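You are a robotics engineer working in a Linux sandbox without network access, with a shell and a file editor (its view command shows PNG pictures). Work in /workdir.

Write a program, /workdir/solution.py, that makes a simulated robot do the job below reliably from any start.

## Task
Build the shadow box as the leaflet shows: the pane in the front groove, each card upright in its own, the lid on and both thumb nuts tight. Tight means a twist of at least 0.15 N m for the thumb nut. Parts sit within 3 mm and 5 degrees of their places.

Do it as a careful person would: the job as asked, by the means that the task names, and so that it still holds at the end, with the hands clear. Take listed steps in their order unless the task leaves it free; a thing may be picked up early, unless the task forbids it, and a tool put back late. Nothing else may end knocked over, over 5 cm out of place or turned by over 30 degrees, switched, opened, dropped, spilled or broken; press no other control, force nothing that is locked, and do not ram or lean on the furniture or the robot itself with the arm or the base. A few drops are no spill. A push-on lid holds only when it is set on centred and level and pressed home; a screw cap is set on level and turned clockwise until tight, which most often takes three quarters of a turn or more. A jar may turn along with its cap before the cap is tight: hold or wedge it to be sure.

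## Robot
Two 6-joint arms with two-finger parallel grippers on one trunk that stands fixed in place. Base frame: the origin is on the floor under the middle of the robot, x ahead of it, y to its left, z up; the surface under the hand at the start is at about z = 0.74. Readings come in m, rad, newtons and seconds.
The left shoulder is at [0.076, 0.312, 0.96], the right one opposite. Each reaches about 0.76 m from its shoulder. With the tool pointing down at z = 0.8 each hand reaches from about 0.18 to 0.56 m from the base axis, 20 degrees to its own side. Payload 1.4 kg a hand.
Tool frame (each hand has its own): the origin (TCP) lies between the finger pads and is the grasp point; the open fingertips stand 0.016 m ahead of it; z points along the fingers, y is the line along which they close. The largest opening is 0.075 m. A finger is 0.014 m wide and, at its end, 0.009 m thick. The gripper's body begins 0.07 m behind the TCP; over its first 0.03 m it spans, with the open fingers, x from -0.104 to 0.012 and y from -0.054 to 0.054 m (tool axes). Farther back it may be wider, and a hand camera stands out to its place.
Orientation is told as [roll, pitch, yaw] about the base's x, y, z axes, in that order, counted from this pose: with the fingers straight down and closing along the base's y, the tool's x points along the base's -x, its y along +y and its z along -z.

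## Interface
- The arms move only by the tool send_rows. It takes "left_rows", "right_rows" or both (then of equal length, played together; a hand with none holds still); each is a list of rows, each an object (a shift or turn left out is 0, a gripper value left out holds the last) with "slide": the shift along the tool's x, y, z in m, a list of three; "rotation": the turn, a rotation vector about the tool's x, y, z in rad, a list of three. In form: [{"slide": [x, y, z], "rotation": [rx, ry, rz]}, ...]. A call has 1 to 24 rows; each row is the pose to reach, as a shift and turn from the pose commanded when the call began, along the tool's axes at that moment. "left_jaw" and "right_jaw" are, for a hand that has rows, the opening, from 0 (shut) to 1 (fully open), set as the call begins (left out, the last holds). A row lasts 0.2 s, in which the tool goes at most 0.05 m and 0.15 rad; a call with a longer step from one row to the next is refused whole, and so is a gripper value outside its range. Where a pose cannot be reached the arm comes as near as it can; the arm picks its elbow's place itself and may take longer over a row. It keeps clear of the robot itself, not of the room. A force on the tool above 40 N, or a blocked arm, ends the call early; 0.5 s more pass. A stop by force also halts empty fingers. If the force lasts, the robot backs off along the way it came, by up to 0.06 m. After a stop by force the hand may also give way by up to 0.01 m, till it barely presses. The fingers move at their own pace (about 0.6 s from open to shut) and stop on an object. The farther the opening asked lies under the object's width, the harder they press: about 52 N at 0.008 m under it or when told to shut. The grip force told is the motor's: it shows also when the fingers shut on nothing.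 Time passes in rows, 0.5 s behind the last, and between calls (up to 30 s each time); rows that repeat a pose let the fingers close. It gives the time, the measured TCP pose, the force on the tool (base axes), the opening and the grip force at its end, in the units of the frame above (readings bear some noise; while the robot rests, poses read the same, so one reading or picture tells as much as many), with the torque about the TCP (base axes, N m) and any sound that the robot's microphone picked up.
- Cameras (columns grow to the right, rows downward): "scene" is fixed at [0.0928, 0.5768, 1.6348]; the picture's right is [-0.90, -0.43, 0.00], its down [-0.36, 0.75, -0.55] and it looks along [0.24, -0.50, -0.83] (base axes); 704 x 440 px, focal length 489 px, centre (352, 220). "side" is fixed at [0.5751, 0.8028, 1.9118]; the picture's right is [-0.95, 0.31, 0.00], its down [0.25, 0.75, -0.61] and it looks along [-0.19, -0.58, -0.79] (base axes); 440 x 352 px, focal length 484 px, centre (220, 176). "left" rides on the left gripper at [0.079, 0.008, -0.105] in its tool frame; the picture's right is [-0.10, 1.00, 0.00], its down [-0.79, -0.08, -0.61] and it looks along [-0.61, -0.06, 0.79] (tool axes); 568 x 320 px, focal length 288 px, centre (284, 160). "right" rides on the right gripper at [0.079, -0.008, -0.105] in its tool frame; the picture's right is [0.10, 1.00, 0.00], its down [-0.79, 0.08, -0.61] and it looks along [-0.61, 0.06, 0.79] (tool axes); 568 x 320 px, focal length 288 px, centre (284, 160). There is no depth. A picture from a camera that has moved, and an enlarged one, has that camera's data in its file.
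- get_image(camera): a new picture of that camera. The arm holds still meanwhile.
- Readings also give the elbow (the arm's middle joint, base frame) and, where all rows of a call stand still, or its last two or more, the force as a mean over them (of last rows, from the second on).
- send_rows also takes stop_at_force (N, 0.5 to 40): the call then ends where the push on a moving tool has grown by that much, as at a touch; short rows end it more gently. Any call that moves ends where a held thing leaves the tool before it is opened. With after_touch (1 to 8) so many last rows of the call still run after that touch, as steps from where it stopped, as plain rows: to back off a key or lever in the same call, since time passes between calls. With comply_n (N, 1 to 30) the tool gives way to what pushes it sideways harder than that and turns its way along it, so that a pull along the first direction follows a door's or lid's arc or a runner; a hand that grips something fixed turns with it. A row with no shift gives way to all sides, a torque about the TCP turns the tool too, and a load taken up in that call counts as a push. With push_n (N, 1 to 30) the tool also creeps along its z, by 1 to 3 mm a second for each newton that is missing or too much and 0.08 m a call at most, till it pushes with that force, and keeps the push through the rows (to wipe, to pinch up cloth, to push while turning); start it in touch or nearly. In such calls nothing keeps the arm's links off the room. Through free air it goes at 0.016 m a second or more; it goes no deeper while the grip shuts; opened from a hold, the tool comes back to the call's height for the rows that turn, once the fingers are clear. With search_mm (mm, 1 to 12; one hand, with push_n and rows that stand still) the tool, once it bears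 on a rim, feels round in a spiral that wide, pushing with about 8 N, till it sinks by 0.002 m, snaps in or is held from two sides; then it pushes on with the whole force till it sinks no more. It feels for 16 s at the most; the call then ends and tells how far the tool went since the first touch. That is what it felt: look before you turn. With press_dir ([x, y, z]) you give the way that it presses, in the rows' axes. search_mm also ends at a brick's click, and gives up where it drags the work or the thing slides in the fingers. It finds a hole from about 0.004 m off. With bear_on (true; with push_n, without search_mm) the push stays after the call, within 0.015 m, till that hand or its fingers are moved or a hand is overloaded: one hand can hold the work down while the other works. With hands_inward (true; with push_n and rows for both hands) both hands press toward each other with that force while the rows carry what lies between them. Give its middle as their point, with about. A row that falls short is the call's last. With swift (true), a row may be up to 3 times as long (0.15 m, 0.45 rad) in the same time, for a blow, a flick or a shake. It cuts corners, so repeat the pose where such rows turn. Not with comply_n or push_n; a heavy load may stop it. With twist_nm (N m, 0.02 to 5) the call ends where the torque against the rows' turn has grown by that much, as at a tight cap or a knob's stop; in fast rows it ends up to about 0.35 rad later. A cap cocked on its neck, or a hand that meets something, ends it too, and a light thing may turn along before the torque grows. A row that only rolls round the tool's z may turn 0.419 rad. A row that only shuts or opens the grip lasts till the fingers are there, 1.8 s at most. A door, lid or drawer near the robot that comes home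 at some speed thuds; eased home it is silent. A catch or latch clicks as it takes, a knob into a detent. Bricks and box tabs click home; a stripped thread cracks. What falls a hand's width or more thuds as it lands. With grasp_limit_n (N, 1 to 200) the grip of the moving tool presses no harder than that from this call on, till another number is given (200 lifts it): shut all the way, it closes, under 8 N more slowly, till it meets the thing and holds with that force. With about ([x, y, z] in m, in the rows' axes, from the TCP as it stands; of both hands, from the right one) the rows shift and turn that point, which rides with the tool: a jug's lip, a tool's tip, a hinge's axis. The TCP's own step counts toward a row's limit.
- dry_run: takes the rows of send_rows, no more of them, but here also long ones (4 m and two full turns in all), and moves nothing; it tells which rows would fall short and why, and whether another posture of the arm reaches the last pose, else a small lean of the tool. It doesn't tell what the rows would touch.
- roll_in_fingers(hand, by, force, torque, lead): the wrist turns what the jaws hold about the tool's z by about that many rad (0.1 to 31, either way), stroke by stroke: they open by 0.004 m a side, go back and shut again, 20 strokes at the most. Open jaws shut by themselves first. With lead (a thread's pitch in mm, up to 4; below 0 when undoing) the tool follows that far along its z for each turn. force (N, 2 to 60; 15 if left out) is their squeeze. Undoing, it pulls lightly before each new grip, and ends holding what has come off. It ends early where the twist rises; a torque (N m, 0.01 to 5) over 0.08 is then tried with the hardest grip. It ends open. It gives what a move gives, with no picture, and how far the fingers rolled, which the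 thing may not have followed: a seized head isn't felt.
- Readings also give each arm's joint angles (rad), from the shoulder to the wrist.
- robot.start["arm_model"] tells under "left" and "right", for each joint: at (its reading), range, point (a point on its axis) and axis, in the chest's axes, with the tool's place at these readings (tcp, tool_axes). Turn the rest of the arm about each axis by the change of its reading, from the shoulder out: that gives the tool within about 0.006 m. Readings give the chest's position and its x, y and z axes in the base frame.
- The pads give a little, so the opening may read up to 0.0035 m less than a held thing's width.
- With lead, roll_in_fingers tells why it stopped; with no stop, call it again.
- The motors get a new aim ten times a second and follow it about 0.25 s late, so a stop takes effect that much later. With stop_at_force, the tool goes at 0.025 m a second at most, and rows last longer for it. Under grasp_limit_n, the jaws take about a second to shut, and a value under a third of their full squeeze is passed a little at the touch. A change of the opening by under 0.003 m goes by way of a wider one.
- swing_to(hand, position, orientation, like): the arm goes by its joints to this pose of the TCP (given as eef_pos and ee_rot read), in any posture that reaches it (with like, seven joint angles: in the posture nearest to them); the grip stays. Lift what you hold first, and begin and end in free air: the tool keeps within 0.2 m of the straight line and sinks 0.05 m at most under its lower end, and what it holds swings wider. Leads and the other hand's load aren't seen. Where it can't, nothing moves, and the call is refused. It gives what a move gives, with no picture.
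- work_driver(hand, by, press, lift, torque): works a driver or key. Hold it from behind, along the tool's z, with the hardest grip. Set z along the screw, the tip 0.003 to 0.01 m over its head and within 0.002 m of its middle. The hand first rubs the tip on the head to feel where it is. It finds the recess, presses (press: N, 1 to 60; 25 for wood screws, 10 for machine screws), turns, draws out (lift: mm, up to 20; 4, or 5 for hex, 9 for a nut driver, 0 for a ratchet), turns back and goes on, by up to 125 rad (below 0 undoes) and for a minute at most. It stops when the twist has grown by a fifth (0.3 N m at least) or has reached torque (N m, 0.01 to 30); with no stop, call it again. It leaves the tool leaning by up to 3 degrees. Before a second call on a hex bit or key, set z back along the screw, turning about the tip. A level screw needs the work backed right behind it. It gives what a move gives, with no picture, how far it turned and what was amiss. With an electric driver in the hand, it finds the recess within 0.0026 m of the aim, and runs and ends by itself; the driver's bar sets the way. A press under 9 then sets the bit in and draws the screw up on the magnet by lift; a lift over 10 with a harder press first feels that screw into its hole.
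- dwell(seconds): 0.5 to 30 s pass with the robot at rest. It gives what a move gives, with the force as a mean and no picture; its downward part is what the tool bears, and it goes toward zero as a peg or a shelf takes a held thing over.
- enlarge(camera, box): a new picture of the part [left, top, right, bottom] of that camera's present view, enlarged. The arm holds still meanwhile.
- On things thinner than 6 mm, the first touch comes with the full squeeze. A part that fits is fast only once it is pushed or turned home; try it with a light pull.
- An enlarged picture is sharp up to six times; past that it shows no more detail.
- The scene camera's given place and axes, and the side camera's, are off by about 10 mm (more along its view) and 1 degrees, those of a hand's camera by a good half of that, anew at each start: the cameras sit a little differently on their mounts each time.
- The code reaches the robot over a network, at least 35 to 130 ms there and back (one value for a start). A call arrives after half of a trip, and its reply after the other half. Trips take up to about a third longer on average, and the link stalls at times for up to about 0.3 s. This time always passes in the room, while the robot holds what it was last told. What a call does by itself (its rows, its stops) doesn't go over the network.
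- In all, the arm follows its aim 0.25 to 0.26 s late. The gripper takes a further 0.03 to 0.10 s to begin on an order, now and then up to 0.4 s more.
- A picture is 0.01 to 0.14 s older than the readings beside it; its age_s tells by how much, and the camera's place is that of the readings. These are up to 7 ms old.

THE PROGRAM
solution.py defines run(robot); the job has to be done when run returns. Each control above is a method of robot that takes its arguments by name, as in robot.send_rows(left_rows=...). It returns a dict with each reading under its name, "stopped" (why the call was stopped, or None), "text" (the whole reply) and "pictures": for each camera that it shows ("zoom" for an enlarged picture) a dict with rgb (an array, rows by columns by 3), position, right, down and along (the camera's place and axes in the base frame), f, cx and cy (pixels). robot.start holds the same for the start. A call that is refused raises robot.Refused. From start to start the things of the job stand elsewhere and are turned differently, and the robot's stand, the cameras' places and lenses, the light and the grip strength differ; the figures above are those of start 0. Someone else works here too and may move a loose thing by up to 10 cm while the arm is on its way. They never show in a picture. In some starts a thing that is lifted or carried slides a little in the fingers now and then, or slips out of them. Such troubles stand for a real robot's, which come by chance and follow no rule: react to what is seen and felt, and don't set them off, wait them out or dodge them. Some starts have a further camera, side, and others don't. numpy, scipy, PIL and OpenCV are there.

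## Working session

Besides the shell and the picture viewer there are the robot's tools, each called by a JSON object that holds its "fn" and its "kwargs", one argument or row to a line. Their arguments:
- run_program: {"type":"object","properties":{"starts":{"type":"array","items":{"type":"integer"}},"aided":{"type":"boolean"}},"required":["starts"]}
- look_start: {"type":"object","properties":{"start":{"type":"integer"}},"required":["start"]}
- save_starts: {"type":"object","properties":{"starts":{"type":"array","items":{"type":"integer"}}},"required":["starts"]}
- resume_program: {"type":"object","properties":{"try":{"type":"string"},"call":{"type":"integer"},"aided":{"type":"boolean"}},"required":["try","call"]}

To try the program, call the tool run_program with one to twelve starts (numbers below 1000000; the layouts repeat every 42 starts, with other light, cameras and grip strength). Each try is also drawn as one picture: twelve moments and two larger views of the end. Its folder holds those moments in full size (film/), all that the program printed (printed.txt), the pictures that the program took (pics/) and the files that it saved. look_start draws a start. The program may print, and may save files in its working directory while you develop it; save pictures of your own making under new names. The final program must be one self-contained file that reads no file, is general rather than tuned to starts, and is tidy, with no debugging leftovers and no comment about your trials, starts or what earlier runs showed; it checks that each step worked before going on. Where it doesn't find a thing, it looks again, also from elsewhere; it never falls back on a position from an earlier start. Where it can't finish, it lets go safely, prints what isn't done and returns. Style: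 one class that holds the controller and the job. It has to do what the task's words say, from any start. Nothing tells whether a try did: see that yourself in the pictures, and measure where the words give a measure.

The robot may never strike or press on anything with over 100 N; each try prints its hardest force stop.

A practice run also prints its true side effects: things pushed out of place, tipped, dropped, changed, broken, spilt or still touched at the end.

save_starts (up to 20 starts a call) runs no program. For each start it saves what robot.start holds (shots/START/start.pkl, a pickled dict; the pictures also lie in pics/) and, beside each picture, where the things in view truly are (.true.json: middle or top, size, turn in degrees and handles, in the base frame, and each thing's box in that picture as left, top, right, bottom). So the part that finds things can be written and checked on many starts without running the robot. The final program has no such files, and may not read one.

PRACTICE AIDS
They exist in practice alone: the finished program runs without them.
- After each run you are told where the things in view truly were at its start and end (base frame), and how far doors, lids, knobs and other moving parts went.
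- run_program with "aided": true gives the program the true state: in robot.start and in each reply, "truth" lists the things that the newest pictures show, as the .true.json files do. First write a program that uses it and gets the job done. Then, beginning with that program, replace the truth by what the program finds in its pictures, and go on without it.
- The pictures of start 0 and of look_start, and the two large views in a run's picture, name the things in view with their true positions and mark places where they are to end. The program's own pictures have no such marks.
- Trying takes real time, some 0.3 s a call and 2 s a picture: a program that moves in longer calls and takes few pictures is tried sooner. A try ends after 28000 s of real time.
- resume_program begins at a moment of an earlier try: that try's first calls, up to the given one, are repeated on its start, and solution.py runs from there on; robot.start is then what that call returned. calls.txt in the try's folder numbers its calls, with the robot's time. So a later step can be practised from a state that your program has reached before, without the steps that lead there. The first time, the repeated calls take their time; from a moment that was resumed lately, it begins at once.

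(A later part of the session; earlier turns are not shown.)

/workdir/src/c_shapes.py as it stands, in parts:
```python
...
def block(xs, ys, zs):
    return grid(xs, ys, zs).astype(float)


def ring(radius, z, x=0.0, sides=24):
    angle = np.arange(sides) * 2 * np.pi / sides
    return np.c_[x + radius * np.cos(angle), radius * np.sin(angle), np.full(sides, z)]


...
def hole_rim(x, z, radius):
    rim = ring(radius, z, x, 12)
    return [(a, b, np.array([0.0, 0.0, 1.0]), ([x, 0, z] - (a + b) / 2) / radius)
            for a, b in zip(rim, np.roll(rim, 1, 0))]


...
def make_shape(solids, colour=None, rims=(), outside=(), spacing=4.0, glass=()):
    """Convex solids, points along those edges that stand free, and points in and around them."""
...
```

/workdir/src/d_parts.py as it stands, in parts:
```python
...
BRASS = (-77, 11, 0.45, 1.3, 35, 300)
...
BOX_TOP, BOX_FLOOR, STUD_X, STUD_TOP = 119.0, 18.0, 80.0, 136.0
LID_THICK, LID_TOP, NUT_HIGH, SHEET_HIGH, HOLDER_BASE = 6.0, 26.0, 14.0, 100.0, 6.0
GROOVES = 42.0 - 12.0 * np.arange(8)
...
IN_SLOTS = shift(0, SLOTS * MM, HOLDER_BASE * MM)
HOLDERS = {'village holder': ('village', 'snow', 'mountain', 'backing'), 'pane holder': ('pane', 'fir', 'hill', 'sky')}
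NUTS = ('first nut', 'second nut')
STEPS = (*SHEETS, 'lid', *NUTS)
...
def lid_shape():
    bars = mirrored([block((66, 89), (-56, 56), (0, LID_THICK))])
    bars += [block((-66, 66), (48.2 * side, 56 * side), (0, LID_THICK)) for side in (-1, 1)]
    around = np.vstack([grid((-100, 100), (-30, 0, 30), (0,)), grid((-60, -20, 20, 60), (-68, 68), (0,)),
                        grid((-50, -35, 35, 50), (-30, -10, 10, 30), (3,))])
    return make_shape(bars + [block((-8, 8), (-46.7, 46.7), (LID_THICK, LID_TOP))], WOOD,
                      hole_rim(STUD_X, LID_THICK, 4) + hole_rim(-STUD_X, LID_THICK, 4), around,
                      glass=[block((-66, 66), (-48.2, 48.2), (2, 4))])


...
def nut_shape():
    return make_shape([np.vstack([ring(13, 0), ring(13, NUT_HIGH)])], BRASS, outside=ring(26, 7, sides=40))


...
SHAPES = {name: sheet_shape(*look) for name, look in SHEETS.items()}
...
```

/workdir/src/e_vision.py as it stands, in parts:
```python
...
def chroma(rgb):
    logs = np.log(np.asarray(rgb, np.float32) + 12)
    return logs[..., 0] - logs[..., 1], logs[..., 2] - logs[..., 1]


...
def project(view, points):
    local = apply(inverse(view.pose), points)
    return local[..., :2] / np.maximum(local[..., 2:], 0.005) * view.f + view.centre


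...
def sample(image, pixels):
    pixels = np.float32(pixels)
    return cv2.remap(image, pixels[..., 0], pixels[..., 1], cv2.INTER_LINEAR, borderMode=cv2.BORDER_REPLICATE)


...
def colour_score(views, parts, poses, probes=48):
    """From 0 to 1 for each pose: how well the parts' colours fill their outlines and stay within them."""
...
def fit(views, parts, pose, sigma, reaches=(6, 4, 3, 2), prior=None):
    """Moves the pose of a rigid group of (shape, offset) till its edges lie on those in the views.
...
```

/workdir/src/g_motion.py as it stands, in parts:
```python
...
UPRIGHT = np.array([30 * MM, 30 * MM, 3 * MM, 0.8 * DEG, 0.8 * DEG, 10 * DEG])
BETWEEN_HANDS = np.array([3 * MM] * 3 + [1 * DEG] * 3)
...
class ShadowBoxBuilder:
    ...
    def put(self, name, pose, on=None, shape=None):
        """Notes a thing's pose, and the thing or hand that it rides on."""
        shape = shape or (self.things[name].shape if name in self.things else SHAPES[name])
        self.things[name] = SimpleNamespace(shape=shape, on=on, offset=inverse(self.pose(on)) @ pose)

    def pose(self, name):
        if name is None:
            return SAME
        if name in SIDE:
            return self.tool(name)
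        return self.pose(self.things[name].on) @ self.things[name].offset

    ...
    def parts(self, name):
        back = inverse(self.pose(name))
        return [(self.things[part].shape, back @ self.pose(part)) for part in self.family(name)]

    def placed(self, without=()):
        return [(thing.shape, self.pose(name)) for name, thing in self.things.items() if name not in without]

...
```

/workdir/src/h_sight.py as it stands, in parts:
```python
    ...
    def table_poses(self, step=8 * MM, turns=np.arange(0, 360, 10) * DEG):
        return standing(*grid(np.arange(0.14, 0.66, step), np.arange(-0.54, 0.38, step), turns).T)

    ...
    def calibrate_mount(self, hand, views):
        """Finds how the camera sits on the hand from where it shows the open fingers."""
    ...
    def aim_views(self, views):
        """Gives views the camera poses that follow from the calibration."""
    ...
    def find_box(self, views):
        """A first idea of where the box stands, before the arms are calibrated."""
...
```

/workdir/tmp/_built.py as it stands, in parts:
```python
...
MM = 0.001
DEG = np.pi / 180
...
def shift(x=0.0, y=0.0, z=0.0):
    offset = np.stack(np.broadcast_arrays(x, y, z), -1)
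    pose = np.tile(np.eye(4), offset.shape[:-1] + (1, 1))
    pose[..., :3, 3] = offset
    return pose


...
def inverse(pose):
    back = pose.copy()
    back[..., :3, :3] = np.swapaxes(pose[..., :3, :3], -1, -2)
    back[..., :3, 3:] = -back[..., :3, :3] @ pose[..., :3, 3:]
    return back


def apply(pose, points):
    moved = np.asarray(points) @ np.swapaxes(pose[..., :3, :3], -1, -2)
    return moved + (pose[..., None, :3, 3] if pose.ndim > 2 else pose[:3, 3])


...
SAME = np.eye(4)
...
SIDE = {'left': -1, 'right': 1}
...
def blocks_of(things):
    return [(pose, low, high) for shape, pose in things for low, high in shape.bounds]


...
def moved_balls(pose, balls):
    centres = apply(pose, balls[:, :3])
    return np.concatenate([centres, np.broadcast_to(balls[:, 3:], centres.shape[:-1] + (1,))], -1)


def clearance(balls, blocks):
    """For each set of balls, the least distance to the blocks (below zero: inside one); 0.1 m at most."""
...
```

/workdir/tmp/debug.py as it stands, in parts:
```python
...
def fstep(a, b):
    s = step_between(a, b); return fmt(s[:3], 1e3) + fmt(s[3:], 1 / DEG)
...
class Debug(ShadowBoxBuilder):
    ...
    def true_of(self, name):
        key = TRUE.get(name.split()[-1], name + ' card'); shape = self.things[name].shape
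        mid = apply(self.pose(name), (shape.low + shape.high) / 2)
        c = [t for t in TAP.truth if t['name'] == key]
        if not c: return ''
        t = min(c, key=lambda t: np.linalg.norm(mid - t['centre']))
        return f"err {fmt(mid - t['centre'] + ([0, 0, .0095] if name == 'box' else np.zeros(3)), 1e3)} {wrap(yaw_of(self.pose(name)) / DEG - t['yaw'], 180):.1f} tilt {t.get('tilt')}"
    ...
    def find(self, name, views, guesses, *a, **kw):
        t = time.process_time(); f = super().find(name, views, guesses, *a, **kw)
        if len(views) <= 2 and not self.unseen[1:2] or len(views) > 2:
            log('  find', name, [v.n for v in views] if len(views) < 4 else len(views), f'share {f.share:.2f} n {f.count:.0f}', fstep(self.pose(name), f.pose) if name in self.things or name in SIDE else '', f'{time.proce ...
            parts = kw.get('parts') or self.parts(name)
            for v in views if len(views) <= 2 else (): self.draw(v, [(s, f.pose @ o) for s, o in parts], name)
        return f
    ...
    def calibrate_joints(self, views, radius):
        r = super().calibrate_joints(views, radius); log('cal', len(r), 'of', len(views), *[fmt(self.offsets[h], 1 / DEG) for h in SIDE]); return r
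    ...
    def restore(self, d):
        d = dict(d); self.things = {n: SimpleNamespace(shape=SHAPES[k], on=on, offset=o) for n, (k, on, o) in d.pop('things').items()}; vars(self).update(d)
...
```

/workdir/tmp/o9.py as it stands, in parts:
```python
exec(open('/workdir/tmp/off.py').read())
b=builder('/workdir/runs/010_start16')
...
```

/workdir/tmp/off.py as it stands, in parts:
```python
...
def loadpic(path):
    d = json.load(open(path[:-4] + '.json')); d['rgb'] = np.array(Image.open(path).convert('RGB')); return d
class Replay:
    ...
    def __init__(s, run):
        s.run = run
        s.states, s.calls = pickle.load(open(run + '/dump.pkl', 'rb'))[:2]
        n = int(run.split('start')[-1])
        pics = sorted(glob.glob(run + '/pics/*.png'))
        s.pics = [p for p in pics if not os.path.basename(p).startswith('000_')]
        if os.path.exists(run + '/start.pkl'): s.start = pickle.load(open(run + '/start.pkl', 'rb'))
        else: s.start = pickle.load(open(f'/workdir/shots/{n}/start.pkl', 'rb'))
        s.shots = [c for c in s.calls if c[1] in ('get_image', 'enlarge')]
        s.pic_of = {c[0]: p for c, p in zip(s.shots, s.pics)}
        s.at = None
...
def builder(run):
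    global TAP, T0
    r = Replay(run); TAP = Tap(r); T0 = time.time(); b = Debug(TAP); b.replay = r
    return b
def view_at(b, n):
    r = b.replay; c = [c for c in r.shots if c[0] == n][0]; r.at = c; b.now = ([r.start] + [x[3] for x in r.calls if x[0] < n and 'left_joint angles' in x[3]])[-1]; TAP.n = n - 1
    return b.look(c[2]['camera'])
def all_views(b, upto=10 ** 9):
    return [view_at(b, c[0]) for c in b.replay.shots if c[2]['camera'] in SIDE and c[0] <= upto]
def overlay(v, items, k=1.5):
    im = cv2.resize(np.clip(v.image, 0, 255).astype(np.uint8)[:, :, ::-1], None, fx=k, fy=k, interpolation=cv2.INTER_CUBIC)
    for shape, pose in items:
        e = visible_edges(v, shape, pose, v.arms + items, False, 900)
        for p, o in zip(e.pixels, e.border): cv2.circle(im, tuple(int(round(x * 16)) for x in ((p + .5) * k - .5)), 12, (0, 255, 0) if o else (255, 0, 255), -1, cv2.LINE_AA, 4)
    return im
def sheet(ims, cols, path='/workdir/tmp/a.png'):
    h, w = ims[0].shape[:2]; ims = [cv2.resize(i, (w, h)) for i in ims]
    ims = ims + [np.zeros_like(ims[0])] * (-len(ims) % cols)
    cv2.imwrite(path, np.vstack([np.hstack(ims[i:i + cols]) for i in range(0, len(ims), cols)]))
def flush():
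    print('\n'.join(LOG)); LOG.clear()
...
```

```bash
cd /workdir; sed -i 's/LID_THICK, LID_TOP, NUT_HIGH, SHEET_HIGH, HOLDER_BASE = 6.0,/LID_THICK, LID_TOP, NUT_HIGH, SHEET_HIGH, HOLDER_BASE = 8.0,/' src/d_parts.py; cat > tmp/l1.py <<'E'
exec(open('/workdir/tmp/off.py').read())
b=builder('/workdir/runs/013_start19'); b.restore(b.replay.states[326]); ims=[]
b.things.pop('first nut')
for n in (320,321,301):
    v=view_at(b,n); f=b.find('box',[v],b.pose('box')[None],tries=0); f=fit([v],b.parts('box'),f.pose,UPRIGHT,(3,2,2)); print(f.share,f.count)
    ims.append(overlay(v,[(s,f.pose@o) for s,o in b.parts('box')],2))
v=view_at(b,279); b.restore(b.replay.states[276]); f=b.find('lid',[v],b.pose('lid')[None],tries=0); print(f.share,f.count); ims.append(overlay(v,[(SHAPES['lid'],f.pose)],2))
sheet(ims,2); flush()
E
cd tmp && python l1.py
```

```text
0.559592842743137 306.09728498049594
0.5712568397729355 154.81060357846553
0.5758682844727946 234.95426006490018
0.7228038710790343 164.0764787349408
320     0s   find box [320] share 0.56 n 307 [-1.7 -0.4 0.6][-0.1 0.7 0.1] 1.1s
321     0s   find box [321] share 0.57 n 154 [1.7 0.5 0.5][0.4 0.1 0.0] 0.9s
301     0s   find box [301] share 0.58 n 236 [-1.2 -1.3 1.0][-0.2 0.0 -0.1] 1.0s
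279     0s   find lid [279] share 0.72 n 164 [-0.1 0.3 -0.9][0.4 -0.8 0.1] 0.1s
```

View /workdir/tmp/a.png

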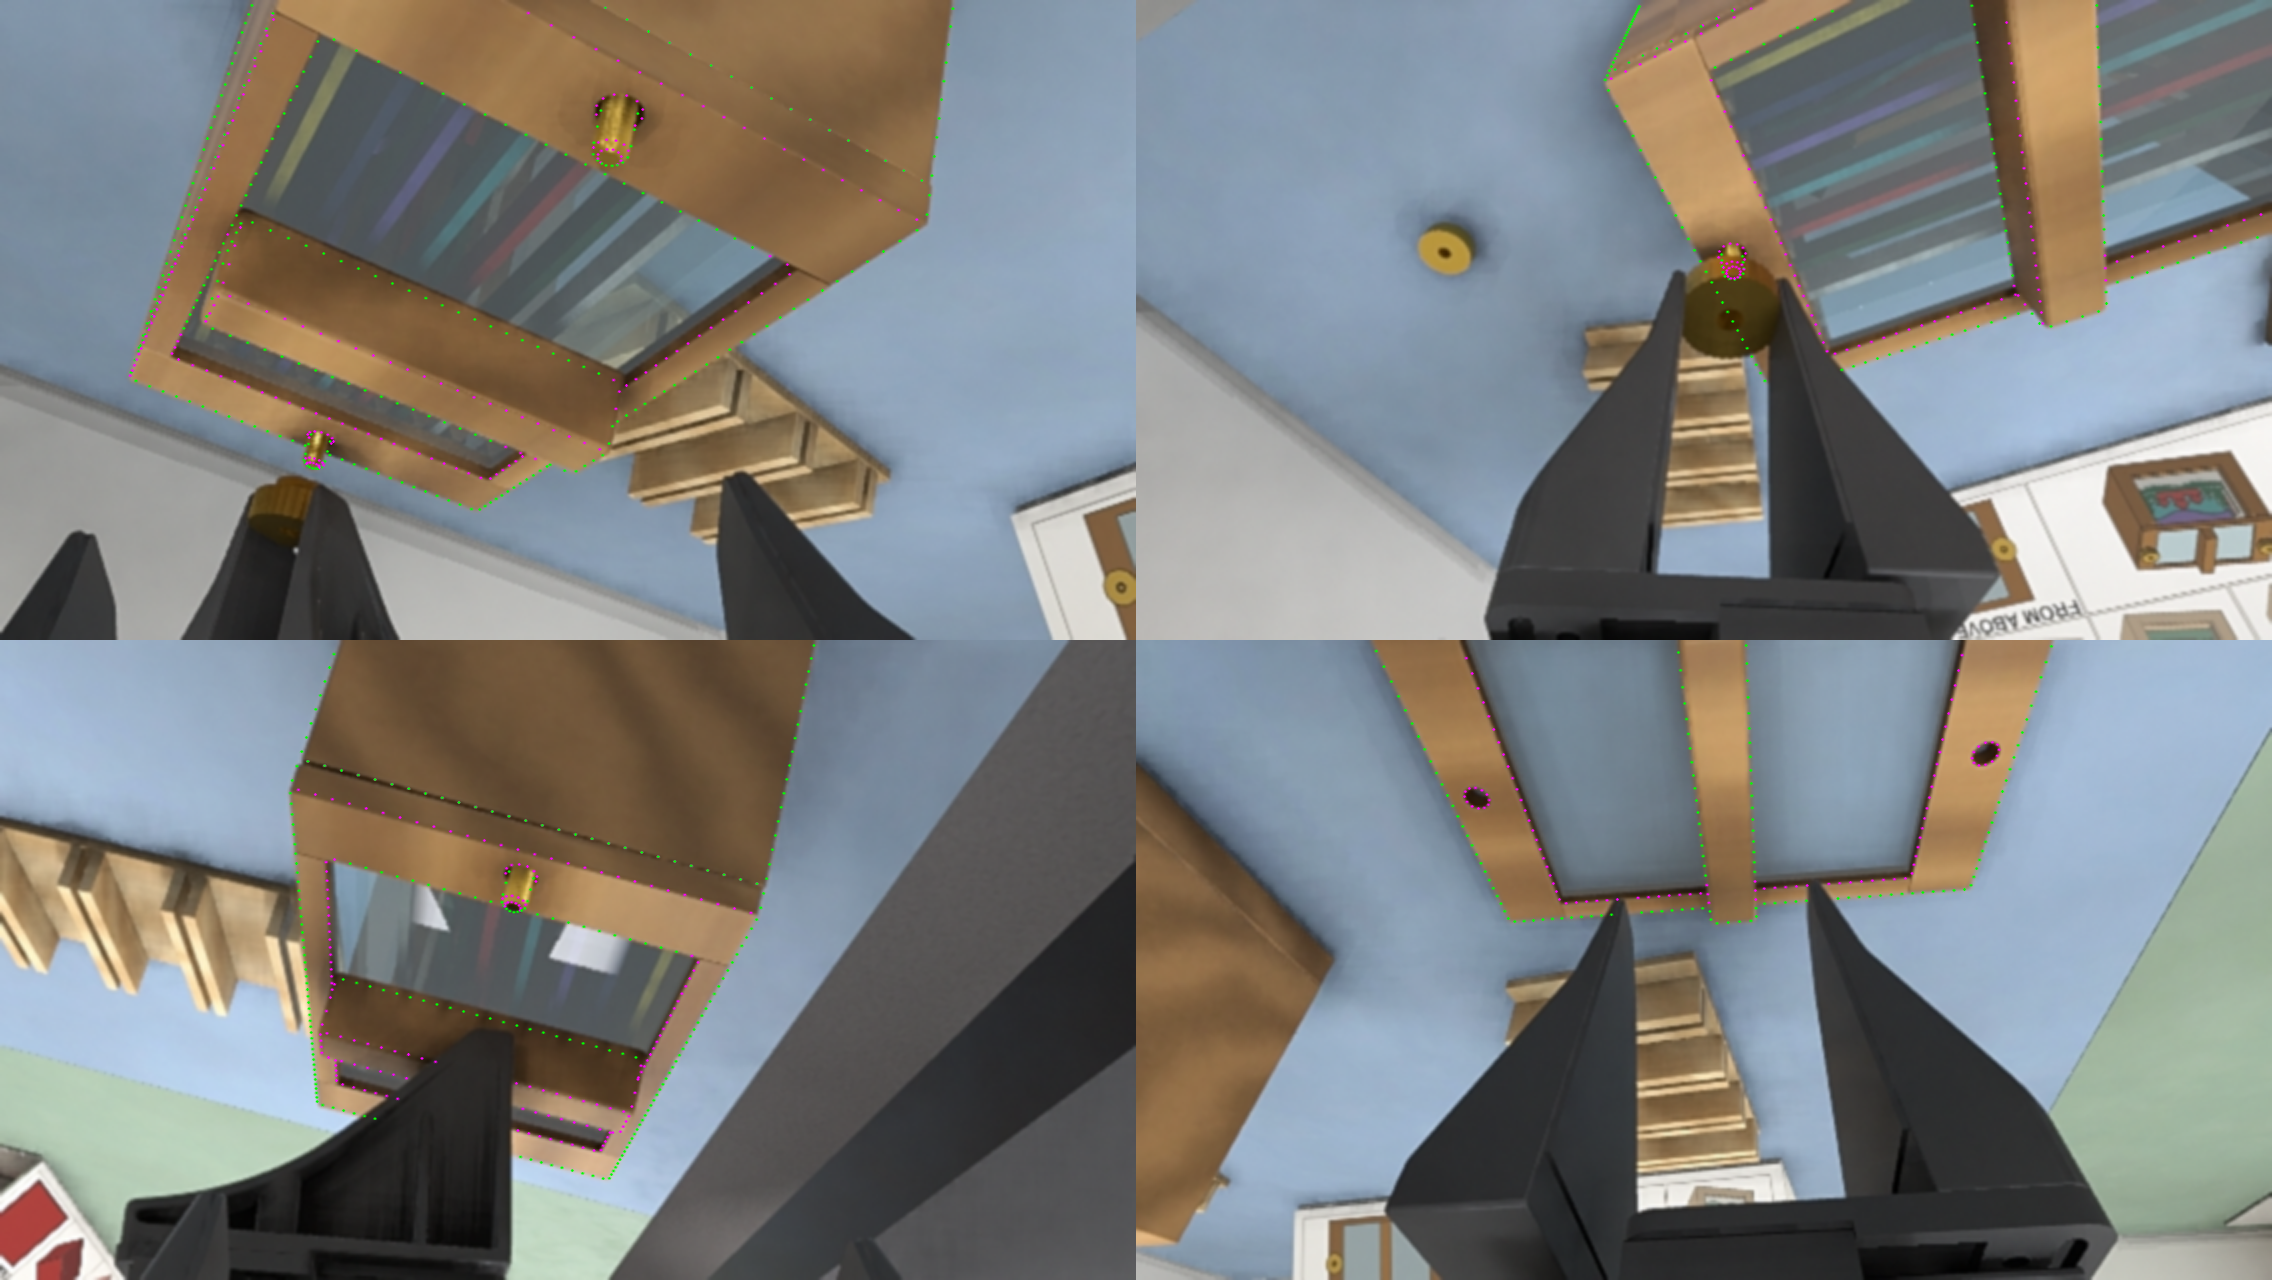

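```bash
cd /workdir; cat > tmp/l1.py <<'E'
exec(open('/workdir/tmp/off.py').read())
b=builder('/workdir/runs/014_start19'); b.restore(b.replay.states[326]); ims=[]
import glob
b.replay.pic_of={c[0]:p for c,p in zip([c for c in b.replay.shots], sorted(p for p in glob.glob('/workdir/runs/014_start19/pics/*.png') if not os.path.basename(p).startswith('000')))}
print(len(b.replay.shots), len(b.replay.pics), b.replay.pics[:3])
E
cd tmp && python l1.py; ls ../runs/014_start19/pics | head -50 | tr '\n' ' '; ls ../runs/013_start19/pics | tail -12 | tr '\n' ' '
```

```text
129 23 ['/workdir/runs/014_start19/pics/365_right.png', '/workdir/runs/014_start19/pics/366_zoom.png', '/workdir/runs/014_start19/pics/367_right.png']
365_right.json 365_right.png 366_zoom.json 366_zoom.png 367_right.json 367_right.png 370_zoom.json 370_zoom.png 371_right.json 371_right.png 375_zoom.json 375_zoom.png 376_right.json 376_right.png 377_scene.json 377_scene.png 379_zoom.json 379_zoom.png 380_right.json 380_right.png 381_scene.json 381_scene.png 384_zoom.json 384_zoom.png 385_right.json 385_right.png 386_scene.json 386_scene.png 389_zoom.json 389_zoom.png 390_right.json 390_right.png 391_scene.json 391_scene.png 394_zoom.json 394_zoom.png 395_right.json 395_right.png 396_scene.json 396_scene.png 398_zoom.json 398_zoom.png 399_right.json 399_right.png 400_scene.json 400_scene.png 352_zoom.json 352_zoom.png 353_right.json 353_right.png 358_zoom.json 358_zoom.png 359_right.json 359_right.png 363_zoom.json 363_zoom.png 364_right.json 364_right.png 
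```

```bash
cd /workdir; sed -i 's/s.pic_of = {c\[0\]: p for c, p in zip(s.shots, s.pics)}/s.pic_of = {c[0]: p for c, p in zip(s.shots[::-1], s.pics[::-1])}/' tmp/off.py; cat > tmp/l1.py <<'E'
exec(open('/workdir/tmp/off.py').read())
b=builder('/workdir/runs/014_start19'); b.restore(b.replay.states[326]); ims=[]
for n in (336,337,340,341,356,357):
    v=view_at(b,n); c=project(v,apply(b.pose('box'),[-0.08,0,0.14])); k=v.f/np.linalg.norm(v.pose[:3,3]-apply(b.pose('box'),[-0.08,0,0.14]))*0.03
    im=cv2.getRectSubPix(np.array(loadpic(b.replay.pic_of[n])['rgb']),(int(2*k),int(2*k)),tuple(map(float,c)))
    ims.append(cv2.resize(np.uint8(np.clip(255*(im[:,:,::-1]/255.)**0.7,0,255)),(450,450),interpolation=cv2.INTER_CUBIC))
sheet(ims,3)
E
cd tmp && python l1.py
```

```text
(no output)
```

View /workdir/tmp/a.png

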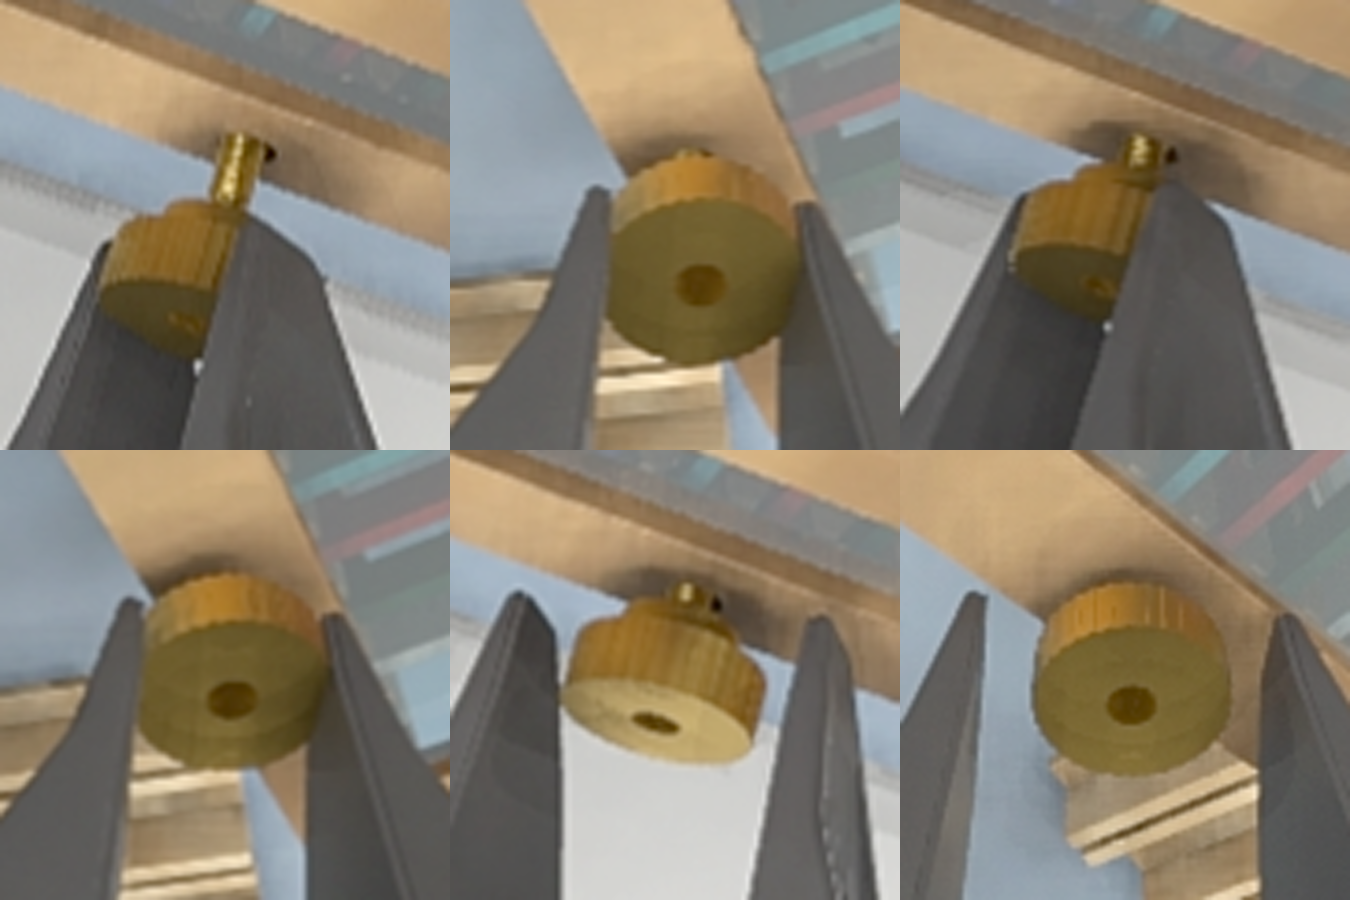

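```bash
cd /workdir; cat > tmp/l1.py <<'E'
exec(open('/workdir/tmp/off.py').read())
b=builder('/workdir/runs/014_start19'); b.restore(b.replay.states[326]); ims=[]
b.things.pop('first nut'); V=[]
for n in (344,345,348,349,352,353,356,357):
    v=view_at(b,n); f=b.find('box',[v],b.pose('box')[None],tries=0); v.pose=b.pose('box')@inverse(f.pose)@v.pose; v.blockers=v.arms+b.placed(); V.append(v)
P=b.pose('box')@shift(-0.08,0,0.127+0.005)
def shp(r,z,rc,rh,col=BRASS): return make_shape([np.vstack([ring(r,z),ring(r,14)]),np.vstack([ring(rc,0,sides=12),ring(rc,z,sides=12)])],col,hole_rim(0,14,rh),spacing=2.0)
def score(*a):
    s=shp(*a); fs=[fit([v],[(s,SAME)],P,[3*MM]*3+[.5*DEG]*3,(5,4,3,2,2)) for v in V]; return np.mean([f.share for f in fs]), fs, s
base=[13,5,7,3.2]
for i,vals in enumerate([(12.4,12.7,13,13.3),(3,4,5,6),(6,7,8,9),(2.8,3.2,3.6)]):
    r=[score(*(base[:i]+[x]+base[i+1:]))[0] for x in vals]; print(vals,np.round(r,3)); base[i]=vals[int(np.argmax(r))]
m,fs,s=score(*base); print(base,[ (round(f.share,2),round(f.count)) for f in fs])
for v,f in zip(V,fs):
    print(fstep(P,f.pose))
    px=project(v,apply(f.pose,np.array([[8,0,14],[-8,0,14],[0,8,14],[0,-8,14]])*MM)); c=sample(v.image,px[None])[0]; r,bl=chroma(c); print('   ',np.degrees(np.arctan2(bl,r)).round(), np.hypot(r,bl).round(2), c.mean(1).round())
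    o=overlay(v,[(s,f.pose)],3); cc=project(v,f.pose[:3,3])*3; k=v.f/np.linalg.norm(v.pose[:3,3]-P[:3,3])*0.03*3
    ims.append(cv2.resize(cv2.getRectSubPix(o,(int(2*k),int(2*k)),tuple(map(float,cc))),(360,360)))
sheet(ims,4)
E
cd tmp && python l1.py
```

```text
(12.4, 12.7, 13, 13.3) [0.655 0.673 0.659 0.619]
(3, 4, 5, 6) [0.566 0.61  0.673 0.594]
(6, 7, 8, 9) [0.668 0.673 0.691 0.666]
(2.8, 3.2, 3.6) [0.684 0.691 0.667]
[12.7, 5, 8, 3.2] [(np.float64(0.8), 69), (np.float64(0.61), 55), (np.float64(0.78), 65), (np.float64(0.62), 56), (np.float64(0.81), 85), (np.float64(0.52), 47), (np.float64(0.78), 81), (np.float64(0.61), 55)]
[-0.5 0.7 0.9][0.1 -0.1 -0.0]
    [-73. -71. -74. -73.] [0.57 0.53 0.58 0.56] [70. 66. 48. 81.]
[-0.4 1.2 1.6][0.0 -0.0 -0.0]
    [-75. -75. -75. -75.] [0.77 0.79 0.76 0.79] [60. 69. 61. 67.]
[-0.5 0.7 0.4][0.1 -0.1 -0.0]
    [-73. -70. -73. -71.] [0.59 0.52 0.58 0.56] [54. 53. 48. 60.]
[-0.6 1.0 0.9][0.0 -0.0 0.0]
    [-75. -75. -75. -75.] [0.78 0.8  0.79 0.8 ] [65. 70. 62. 74.]
[0.3 0.8 0.3][-0.0 0.1 -0.0]
    [-73. -72. -74. -73.] [0.58 0.54 0.58 0.57] [138. 140. 139. 140.]
[-0.5 0.7 0.1][-0.0 -0.0 -0.0]
    [-76. -74. -75. -75.] [0.79 0.8  0.81 0.78] [64. 73. 69. 66.]
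[0.3 0.8 -0.2][0.1 0.0 -0.0]
    [-71. -71. -71. -72.] [0.57 0.55 0.59 0.57] [128. 123.  96. 129.]
[-0.1 1.2 0.5][0.0 -0.0 0.0]
    [-76. -75. -75. -75.] [0.78 0.8  0.79 0.79] [56. 62. 59. 59.]
```

View /workdir/tmp/a.png

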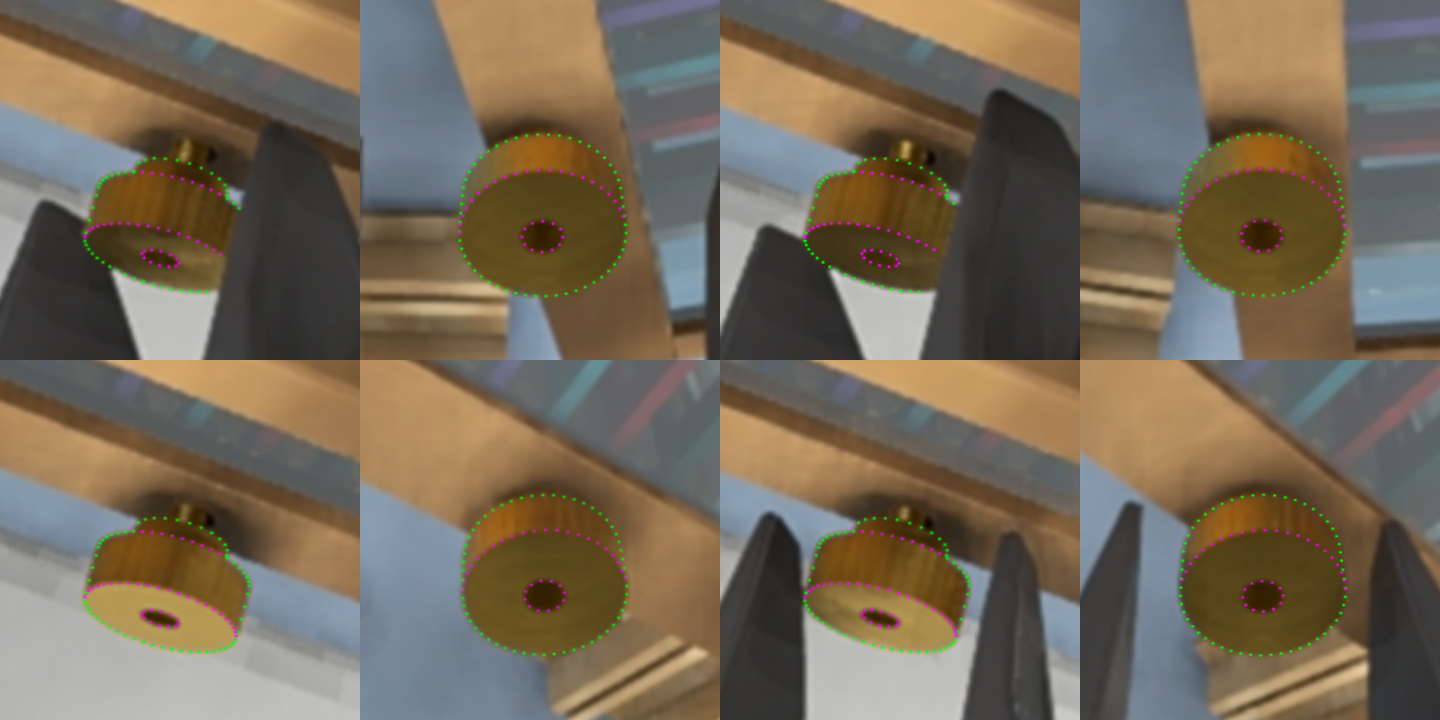

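```bash
cd /workdir; python - <<'E'
p='src/d_parts.py'; s=open(p).read()
s=s.replace('''    return make_shape([np.vstack([ring(13, 0), ring(13, NUT_HIGH)])], BRASS, outside=ring(26, 7, sides=40))''','''    solids = [np.vstack([ring(12.7, 5), ring(12.7, NUT_HIGH)]), np.vstack([ring(8, 0, sides=12), ring(8, 5, sides=12)])]
    return make_shape(solids, BRASS, hole_rim(0, NUT_HIGH, 3.2), ring(26, 7, sides=40), spacing=2.0)''')
s=s.replace("block((-8, 8), (-46.7, 46.7), (LID_THICK, LID_TOP))","block((-8, 8), (-47.5, 47.5), (5.5, LID_TOP))").replace("(-48.2, 48.2), (2, 4))","(-48.2, 48.2), (2, 5))")
open(p,'w').write(s)
E
cat > tmp/s1.py <<'E'
exec(open('/workdir/tmp/off.py').read())
s=int(sys.argv[1]); b=builder(f'/workdir/runs/013_start{s}'); views=all_views(b,46)[:14]
for h in SIDE: b.calibrate_mount(h,views[:4])
b.aim_views(views); b.find_box(views[:4]); b.calibrate_joints(views,.048); b.calibrate_joints(views,.008)
TAP.truth=[t for c in b.replay.shots for t in c[3].get('truth',[])]
def seek(name, views, key=None):
    self=b
    shape, sheets = SHAPES[name.split()[-1]], HOLDERS.get(name, ())
    parts = [(shape, SAME)] + [(SHAPES[sheet], slot) for sheet, slot in zip(sheets, IN_SLOTS)]
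    guesses = self.table_poses(4 * MM, (0,)) if 'nut' in name else self.table_poses(turns=np.arange(0, 180 if 'lid' in name else 360, 9) * DEG)
    taken = blocks_of(self.placed())
    guesses = guesses[clearance(moved_balls(guesses, np.array([[0, 0, 0.003, 0.004]])), taken) > 0]
    f = self.find(key or name, views, guesses, parts=parts)
    sing=[fit([v],[p for p in parts if p[0].opaque],f.pose,BETWEEN_HANDS,(5,4,3,2)) for v in views]
    self.put(key or name, f.pose, shape=shape)
    print(s, key or name, f'share {f.share:.2f} col {colour_score(views, parts, f.pose[None])[0]:.2f}', sorted([(round(float(x.share),2),round(x.count)) for x in sing if x.count>10])[::-1][:4], b.true_of(key or name))
    if not key:
        for sheet, slot in zip(sheets, IN_SLOTS): self.put(sheet, f.pose @ slot, name)
for n in HOLDERS: seek(n,views[:4])
seek('lid',views[:4])
for n in NUTS: seek(n,views)
seek('first nut',views,'third nut'); seek('lid',views[:4],'other lid'); seek('village holder',views[:4],'other holder')
E
cd tmp; (python s1.py 16; python s1.py 19) > o1.txt 2>&1 & (python s1.py 0; python s1.py 3) > o2.txt 2>&1; wait; cat o1.txt o2.txt
```

```text
16 village holder share 0.37 col 0.42 [(0.6, 1027), (0.51, 756), (0.37, 423), (0.28, 273)] err [11.1 -10.4 -5.1] -0.7 tilt 0
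16 pane holder share 0.40 col 0.36 [(0.5, 179), (0.47, 449), (0.4, 201)] err [-0.4 -11.0 -1.9] -1.8 tilt 0
16 lid share 0.52 col 0.61 [(0.65, 259), (0.64, 45), (0.59, 247)] err [5.8 -6.0 2.4] -1.4 tilt 0
16 first nut share 0.36 col 0.52 [(0.76, 56), (0.67, 61), (0.55, 50), (0.42, 38)] err [1.0 -6.7 5.1] -86.4 tilt 0
16 second nut share 0.31 col 0.44 [(0.76, 68), (0.7, 64), (0.58, 53)] err [-2.5 -7.4 -2.6] 26.8 tilt 0
16 third nut share 0.06 col 0.10 [(0.23, 22), (0.2, 19)] err [426.4 -9.1 1.1] -85.8 tilt 0
16 other lid share 0.10 col 0.18 [(0.22, 68), (0.04, 17)] err [377.1 -301.3 1.8] -28.7 tilt 0
16 other holder share 0.01 col 0.22 [] err [69.7 -231.9 -0.1] -83.4 tilt 0
19 village holder share 0.47 col 0.42 [(0.55, 423), (0.54, 808), (0.53, 620), (0.46, 234)] err [-7.3 15.1 -1.7] 2.0 tilt 0
19 pane holder share 0.49 col 0.40 [(0.6, 623), (0.53, 253), (0.47, 198), (0.43, 278)] err [9.8 8.2 -2.3] 10.4 tilt 0
19 lid share 0.52 col 0.63 [(0.7, 168), (0.61, 74), (0.6, 252)] err [-11.1 8.2 1.6] 1.8 tilt 0
19 first nut share 0.48 col 0.59 [(0.78, 59), (0.7, 64), (0.57, 59), (0.47, 24)] err [4.1 4.5 -3.8] -84.3 tilt 0
19 second nut share 0.52 col 0.67 [(0.82, 43), (0.59, 53), (0.56, 51), (0.43, 40)] err [2.2 8.4 -0.1] -48.3 tilt 0
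19 third nut share 0.37 col 0.01 [(0.78, 13)] err [268.1 248.3 -140.3] -37.9 tilt 0
19 other lid share 0.08 col 0.01 [] err [310.9 -51.1 -1.1] -86.0 tilt 0
19 other holder share 0.00 col 0.23 [] err [6.9 -269.5 0.1] 62.4 tilt 0
0 village holder share 0.32 col 0.41 [(0.51, 154), (0.48, 695), (0.46, 600), (0.44, 390)] err [7.3 -5.4 -5.3] -0.3 tilt 0
0 pane holder share 0.35 col 0.42 [(0.57, 78), (0.51, 563), (0.49, 391), (0.45, 334)] err [-0.5 -7.6 -2.2] -0.9 tilt 0
0 lid share 0.56 col 0.59 [(0.64, 192), (0.62, 239)] err [0.1 -5.9 3.0] -0.7 tilt 0
0 first nut share 0.37 col 0.60 [(0.75, 56), (0.7, 22), (0.68, 63), (0.67, 64)] err [1.7 -6.2 0.8] 87.0 tilt 0
0 second nut share 0.22 col 0.29 [(0.56, 56), (0.14, 14)] err [2.5 -11.2 -0.5] 2.6 tilt 0
0 third nut share 0.16 col 0.19 [(0.62, 37), (0.22, 17), (0.11, 11)] err [-5.0 -3.3 0.8] 3.6 tilt 0
0 other lid share 0.11 col 0.13 [(0.2, 26), (0.08, 17)] err [317.5 -158.6 -0.3] -86.9 tilt 0
0 other holder share 0.06 col 0.23 [(0.13, 75), (0.07, 81), (0.05, 33)] err [166.3 -115.7 -0.6] 84.7 tilt 0
3 village holder share 0.30 col 0.35 [(0.47, 738), (0.44, 532), (0.42, 569), (0.37, 77)] err [1.7 1.6 2.2] -0.4 tilt 0
3 pane holder share 0.43 col 0.34 [(0.5, 593), (0.42, 42), (0.41, 173)] err [0.0 0.7 0.5] 0.0 tilt 0
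3 lid share 0.47 col 0.65 [(0.7, 154), (0.64, 261), (0.63, 131), (0.49, 190)] err [-3.0 3.5 2.5] 0.6 tilt 0
3 first nut share 0.49 col 0.66 [(0.8, 38), (0.75, 65), (0.69, 62), (0.67, 62)] err [0.5 0.8 0.5] 89.6 tilt 0
3 second nut share 0.52 col 0.60 [(0.81, 79), (0.77, 26), (0.76, 72), (0.72, 66)] err [-0.5 0.6 0.4] 77.5 tilt 0
3 third nut share 0.72 col 0.02 [] err [231.5 325.4 -0.0] 88.7 tilt 0
3 other lid share 0.23 col 0.12 [(0.23, 46)] err [-159.5 289.3 -0.0] 1.3 tilt 0
3 other holder share 0.06 col 0.21 [(0.06, 58)] err [-317.0 -0.0 -0.2] 15.4 tilt 0
```

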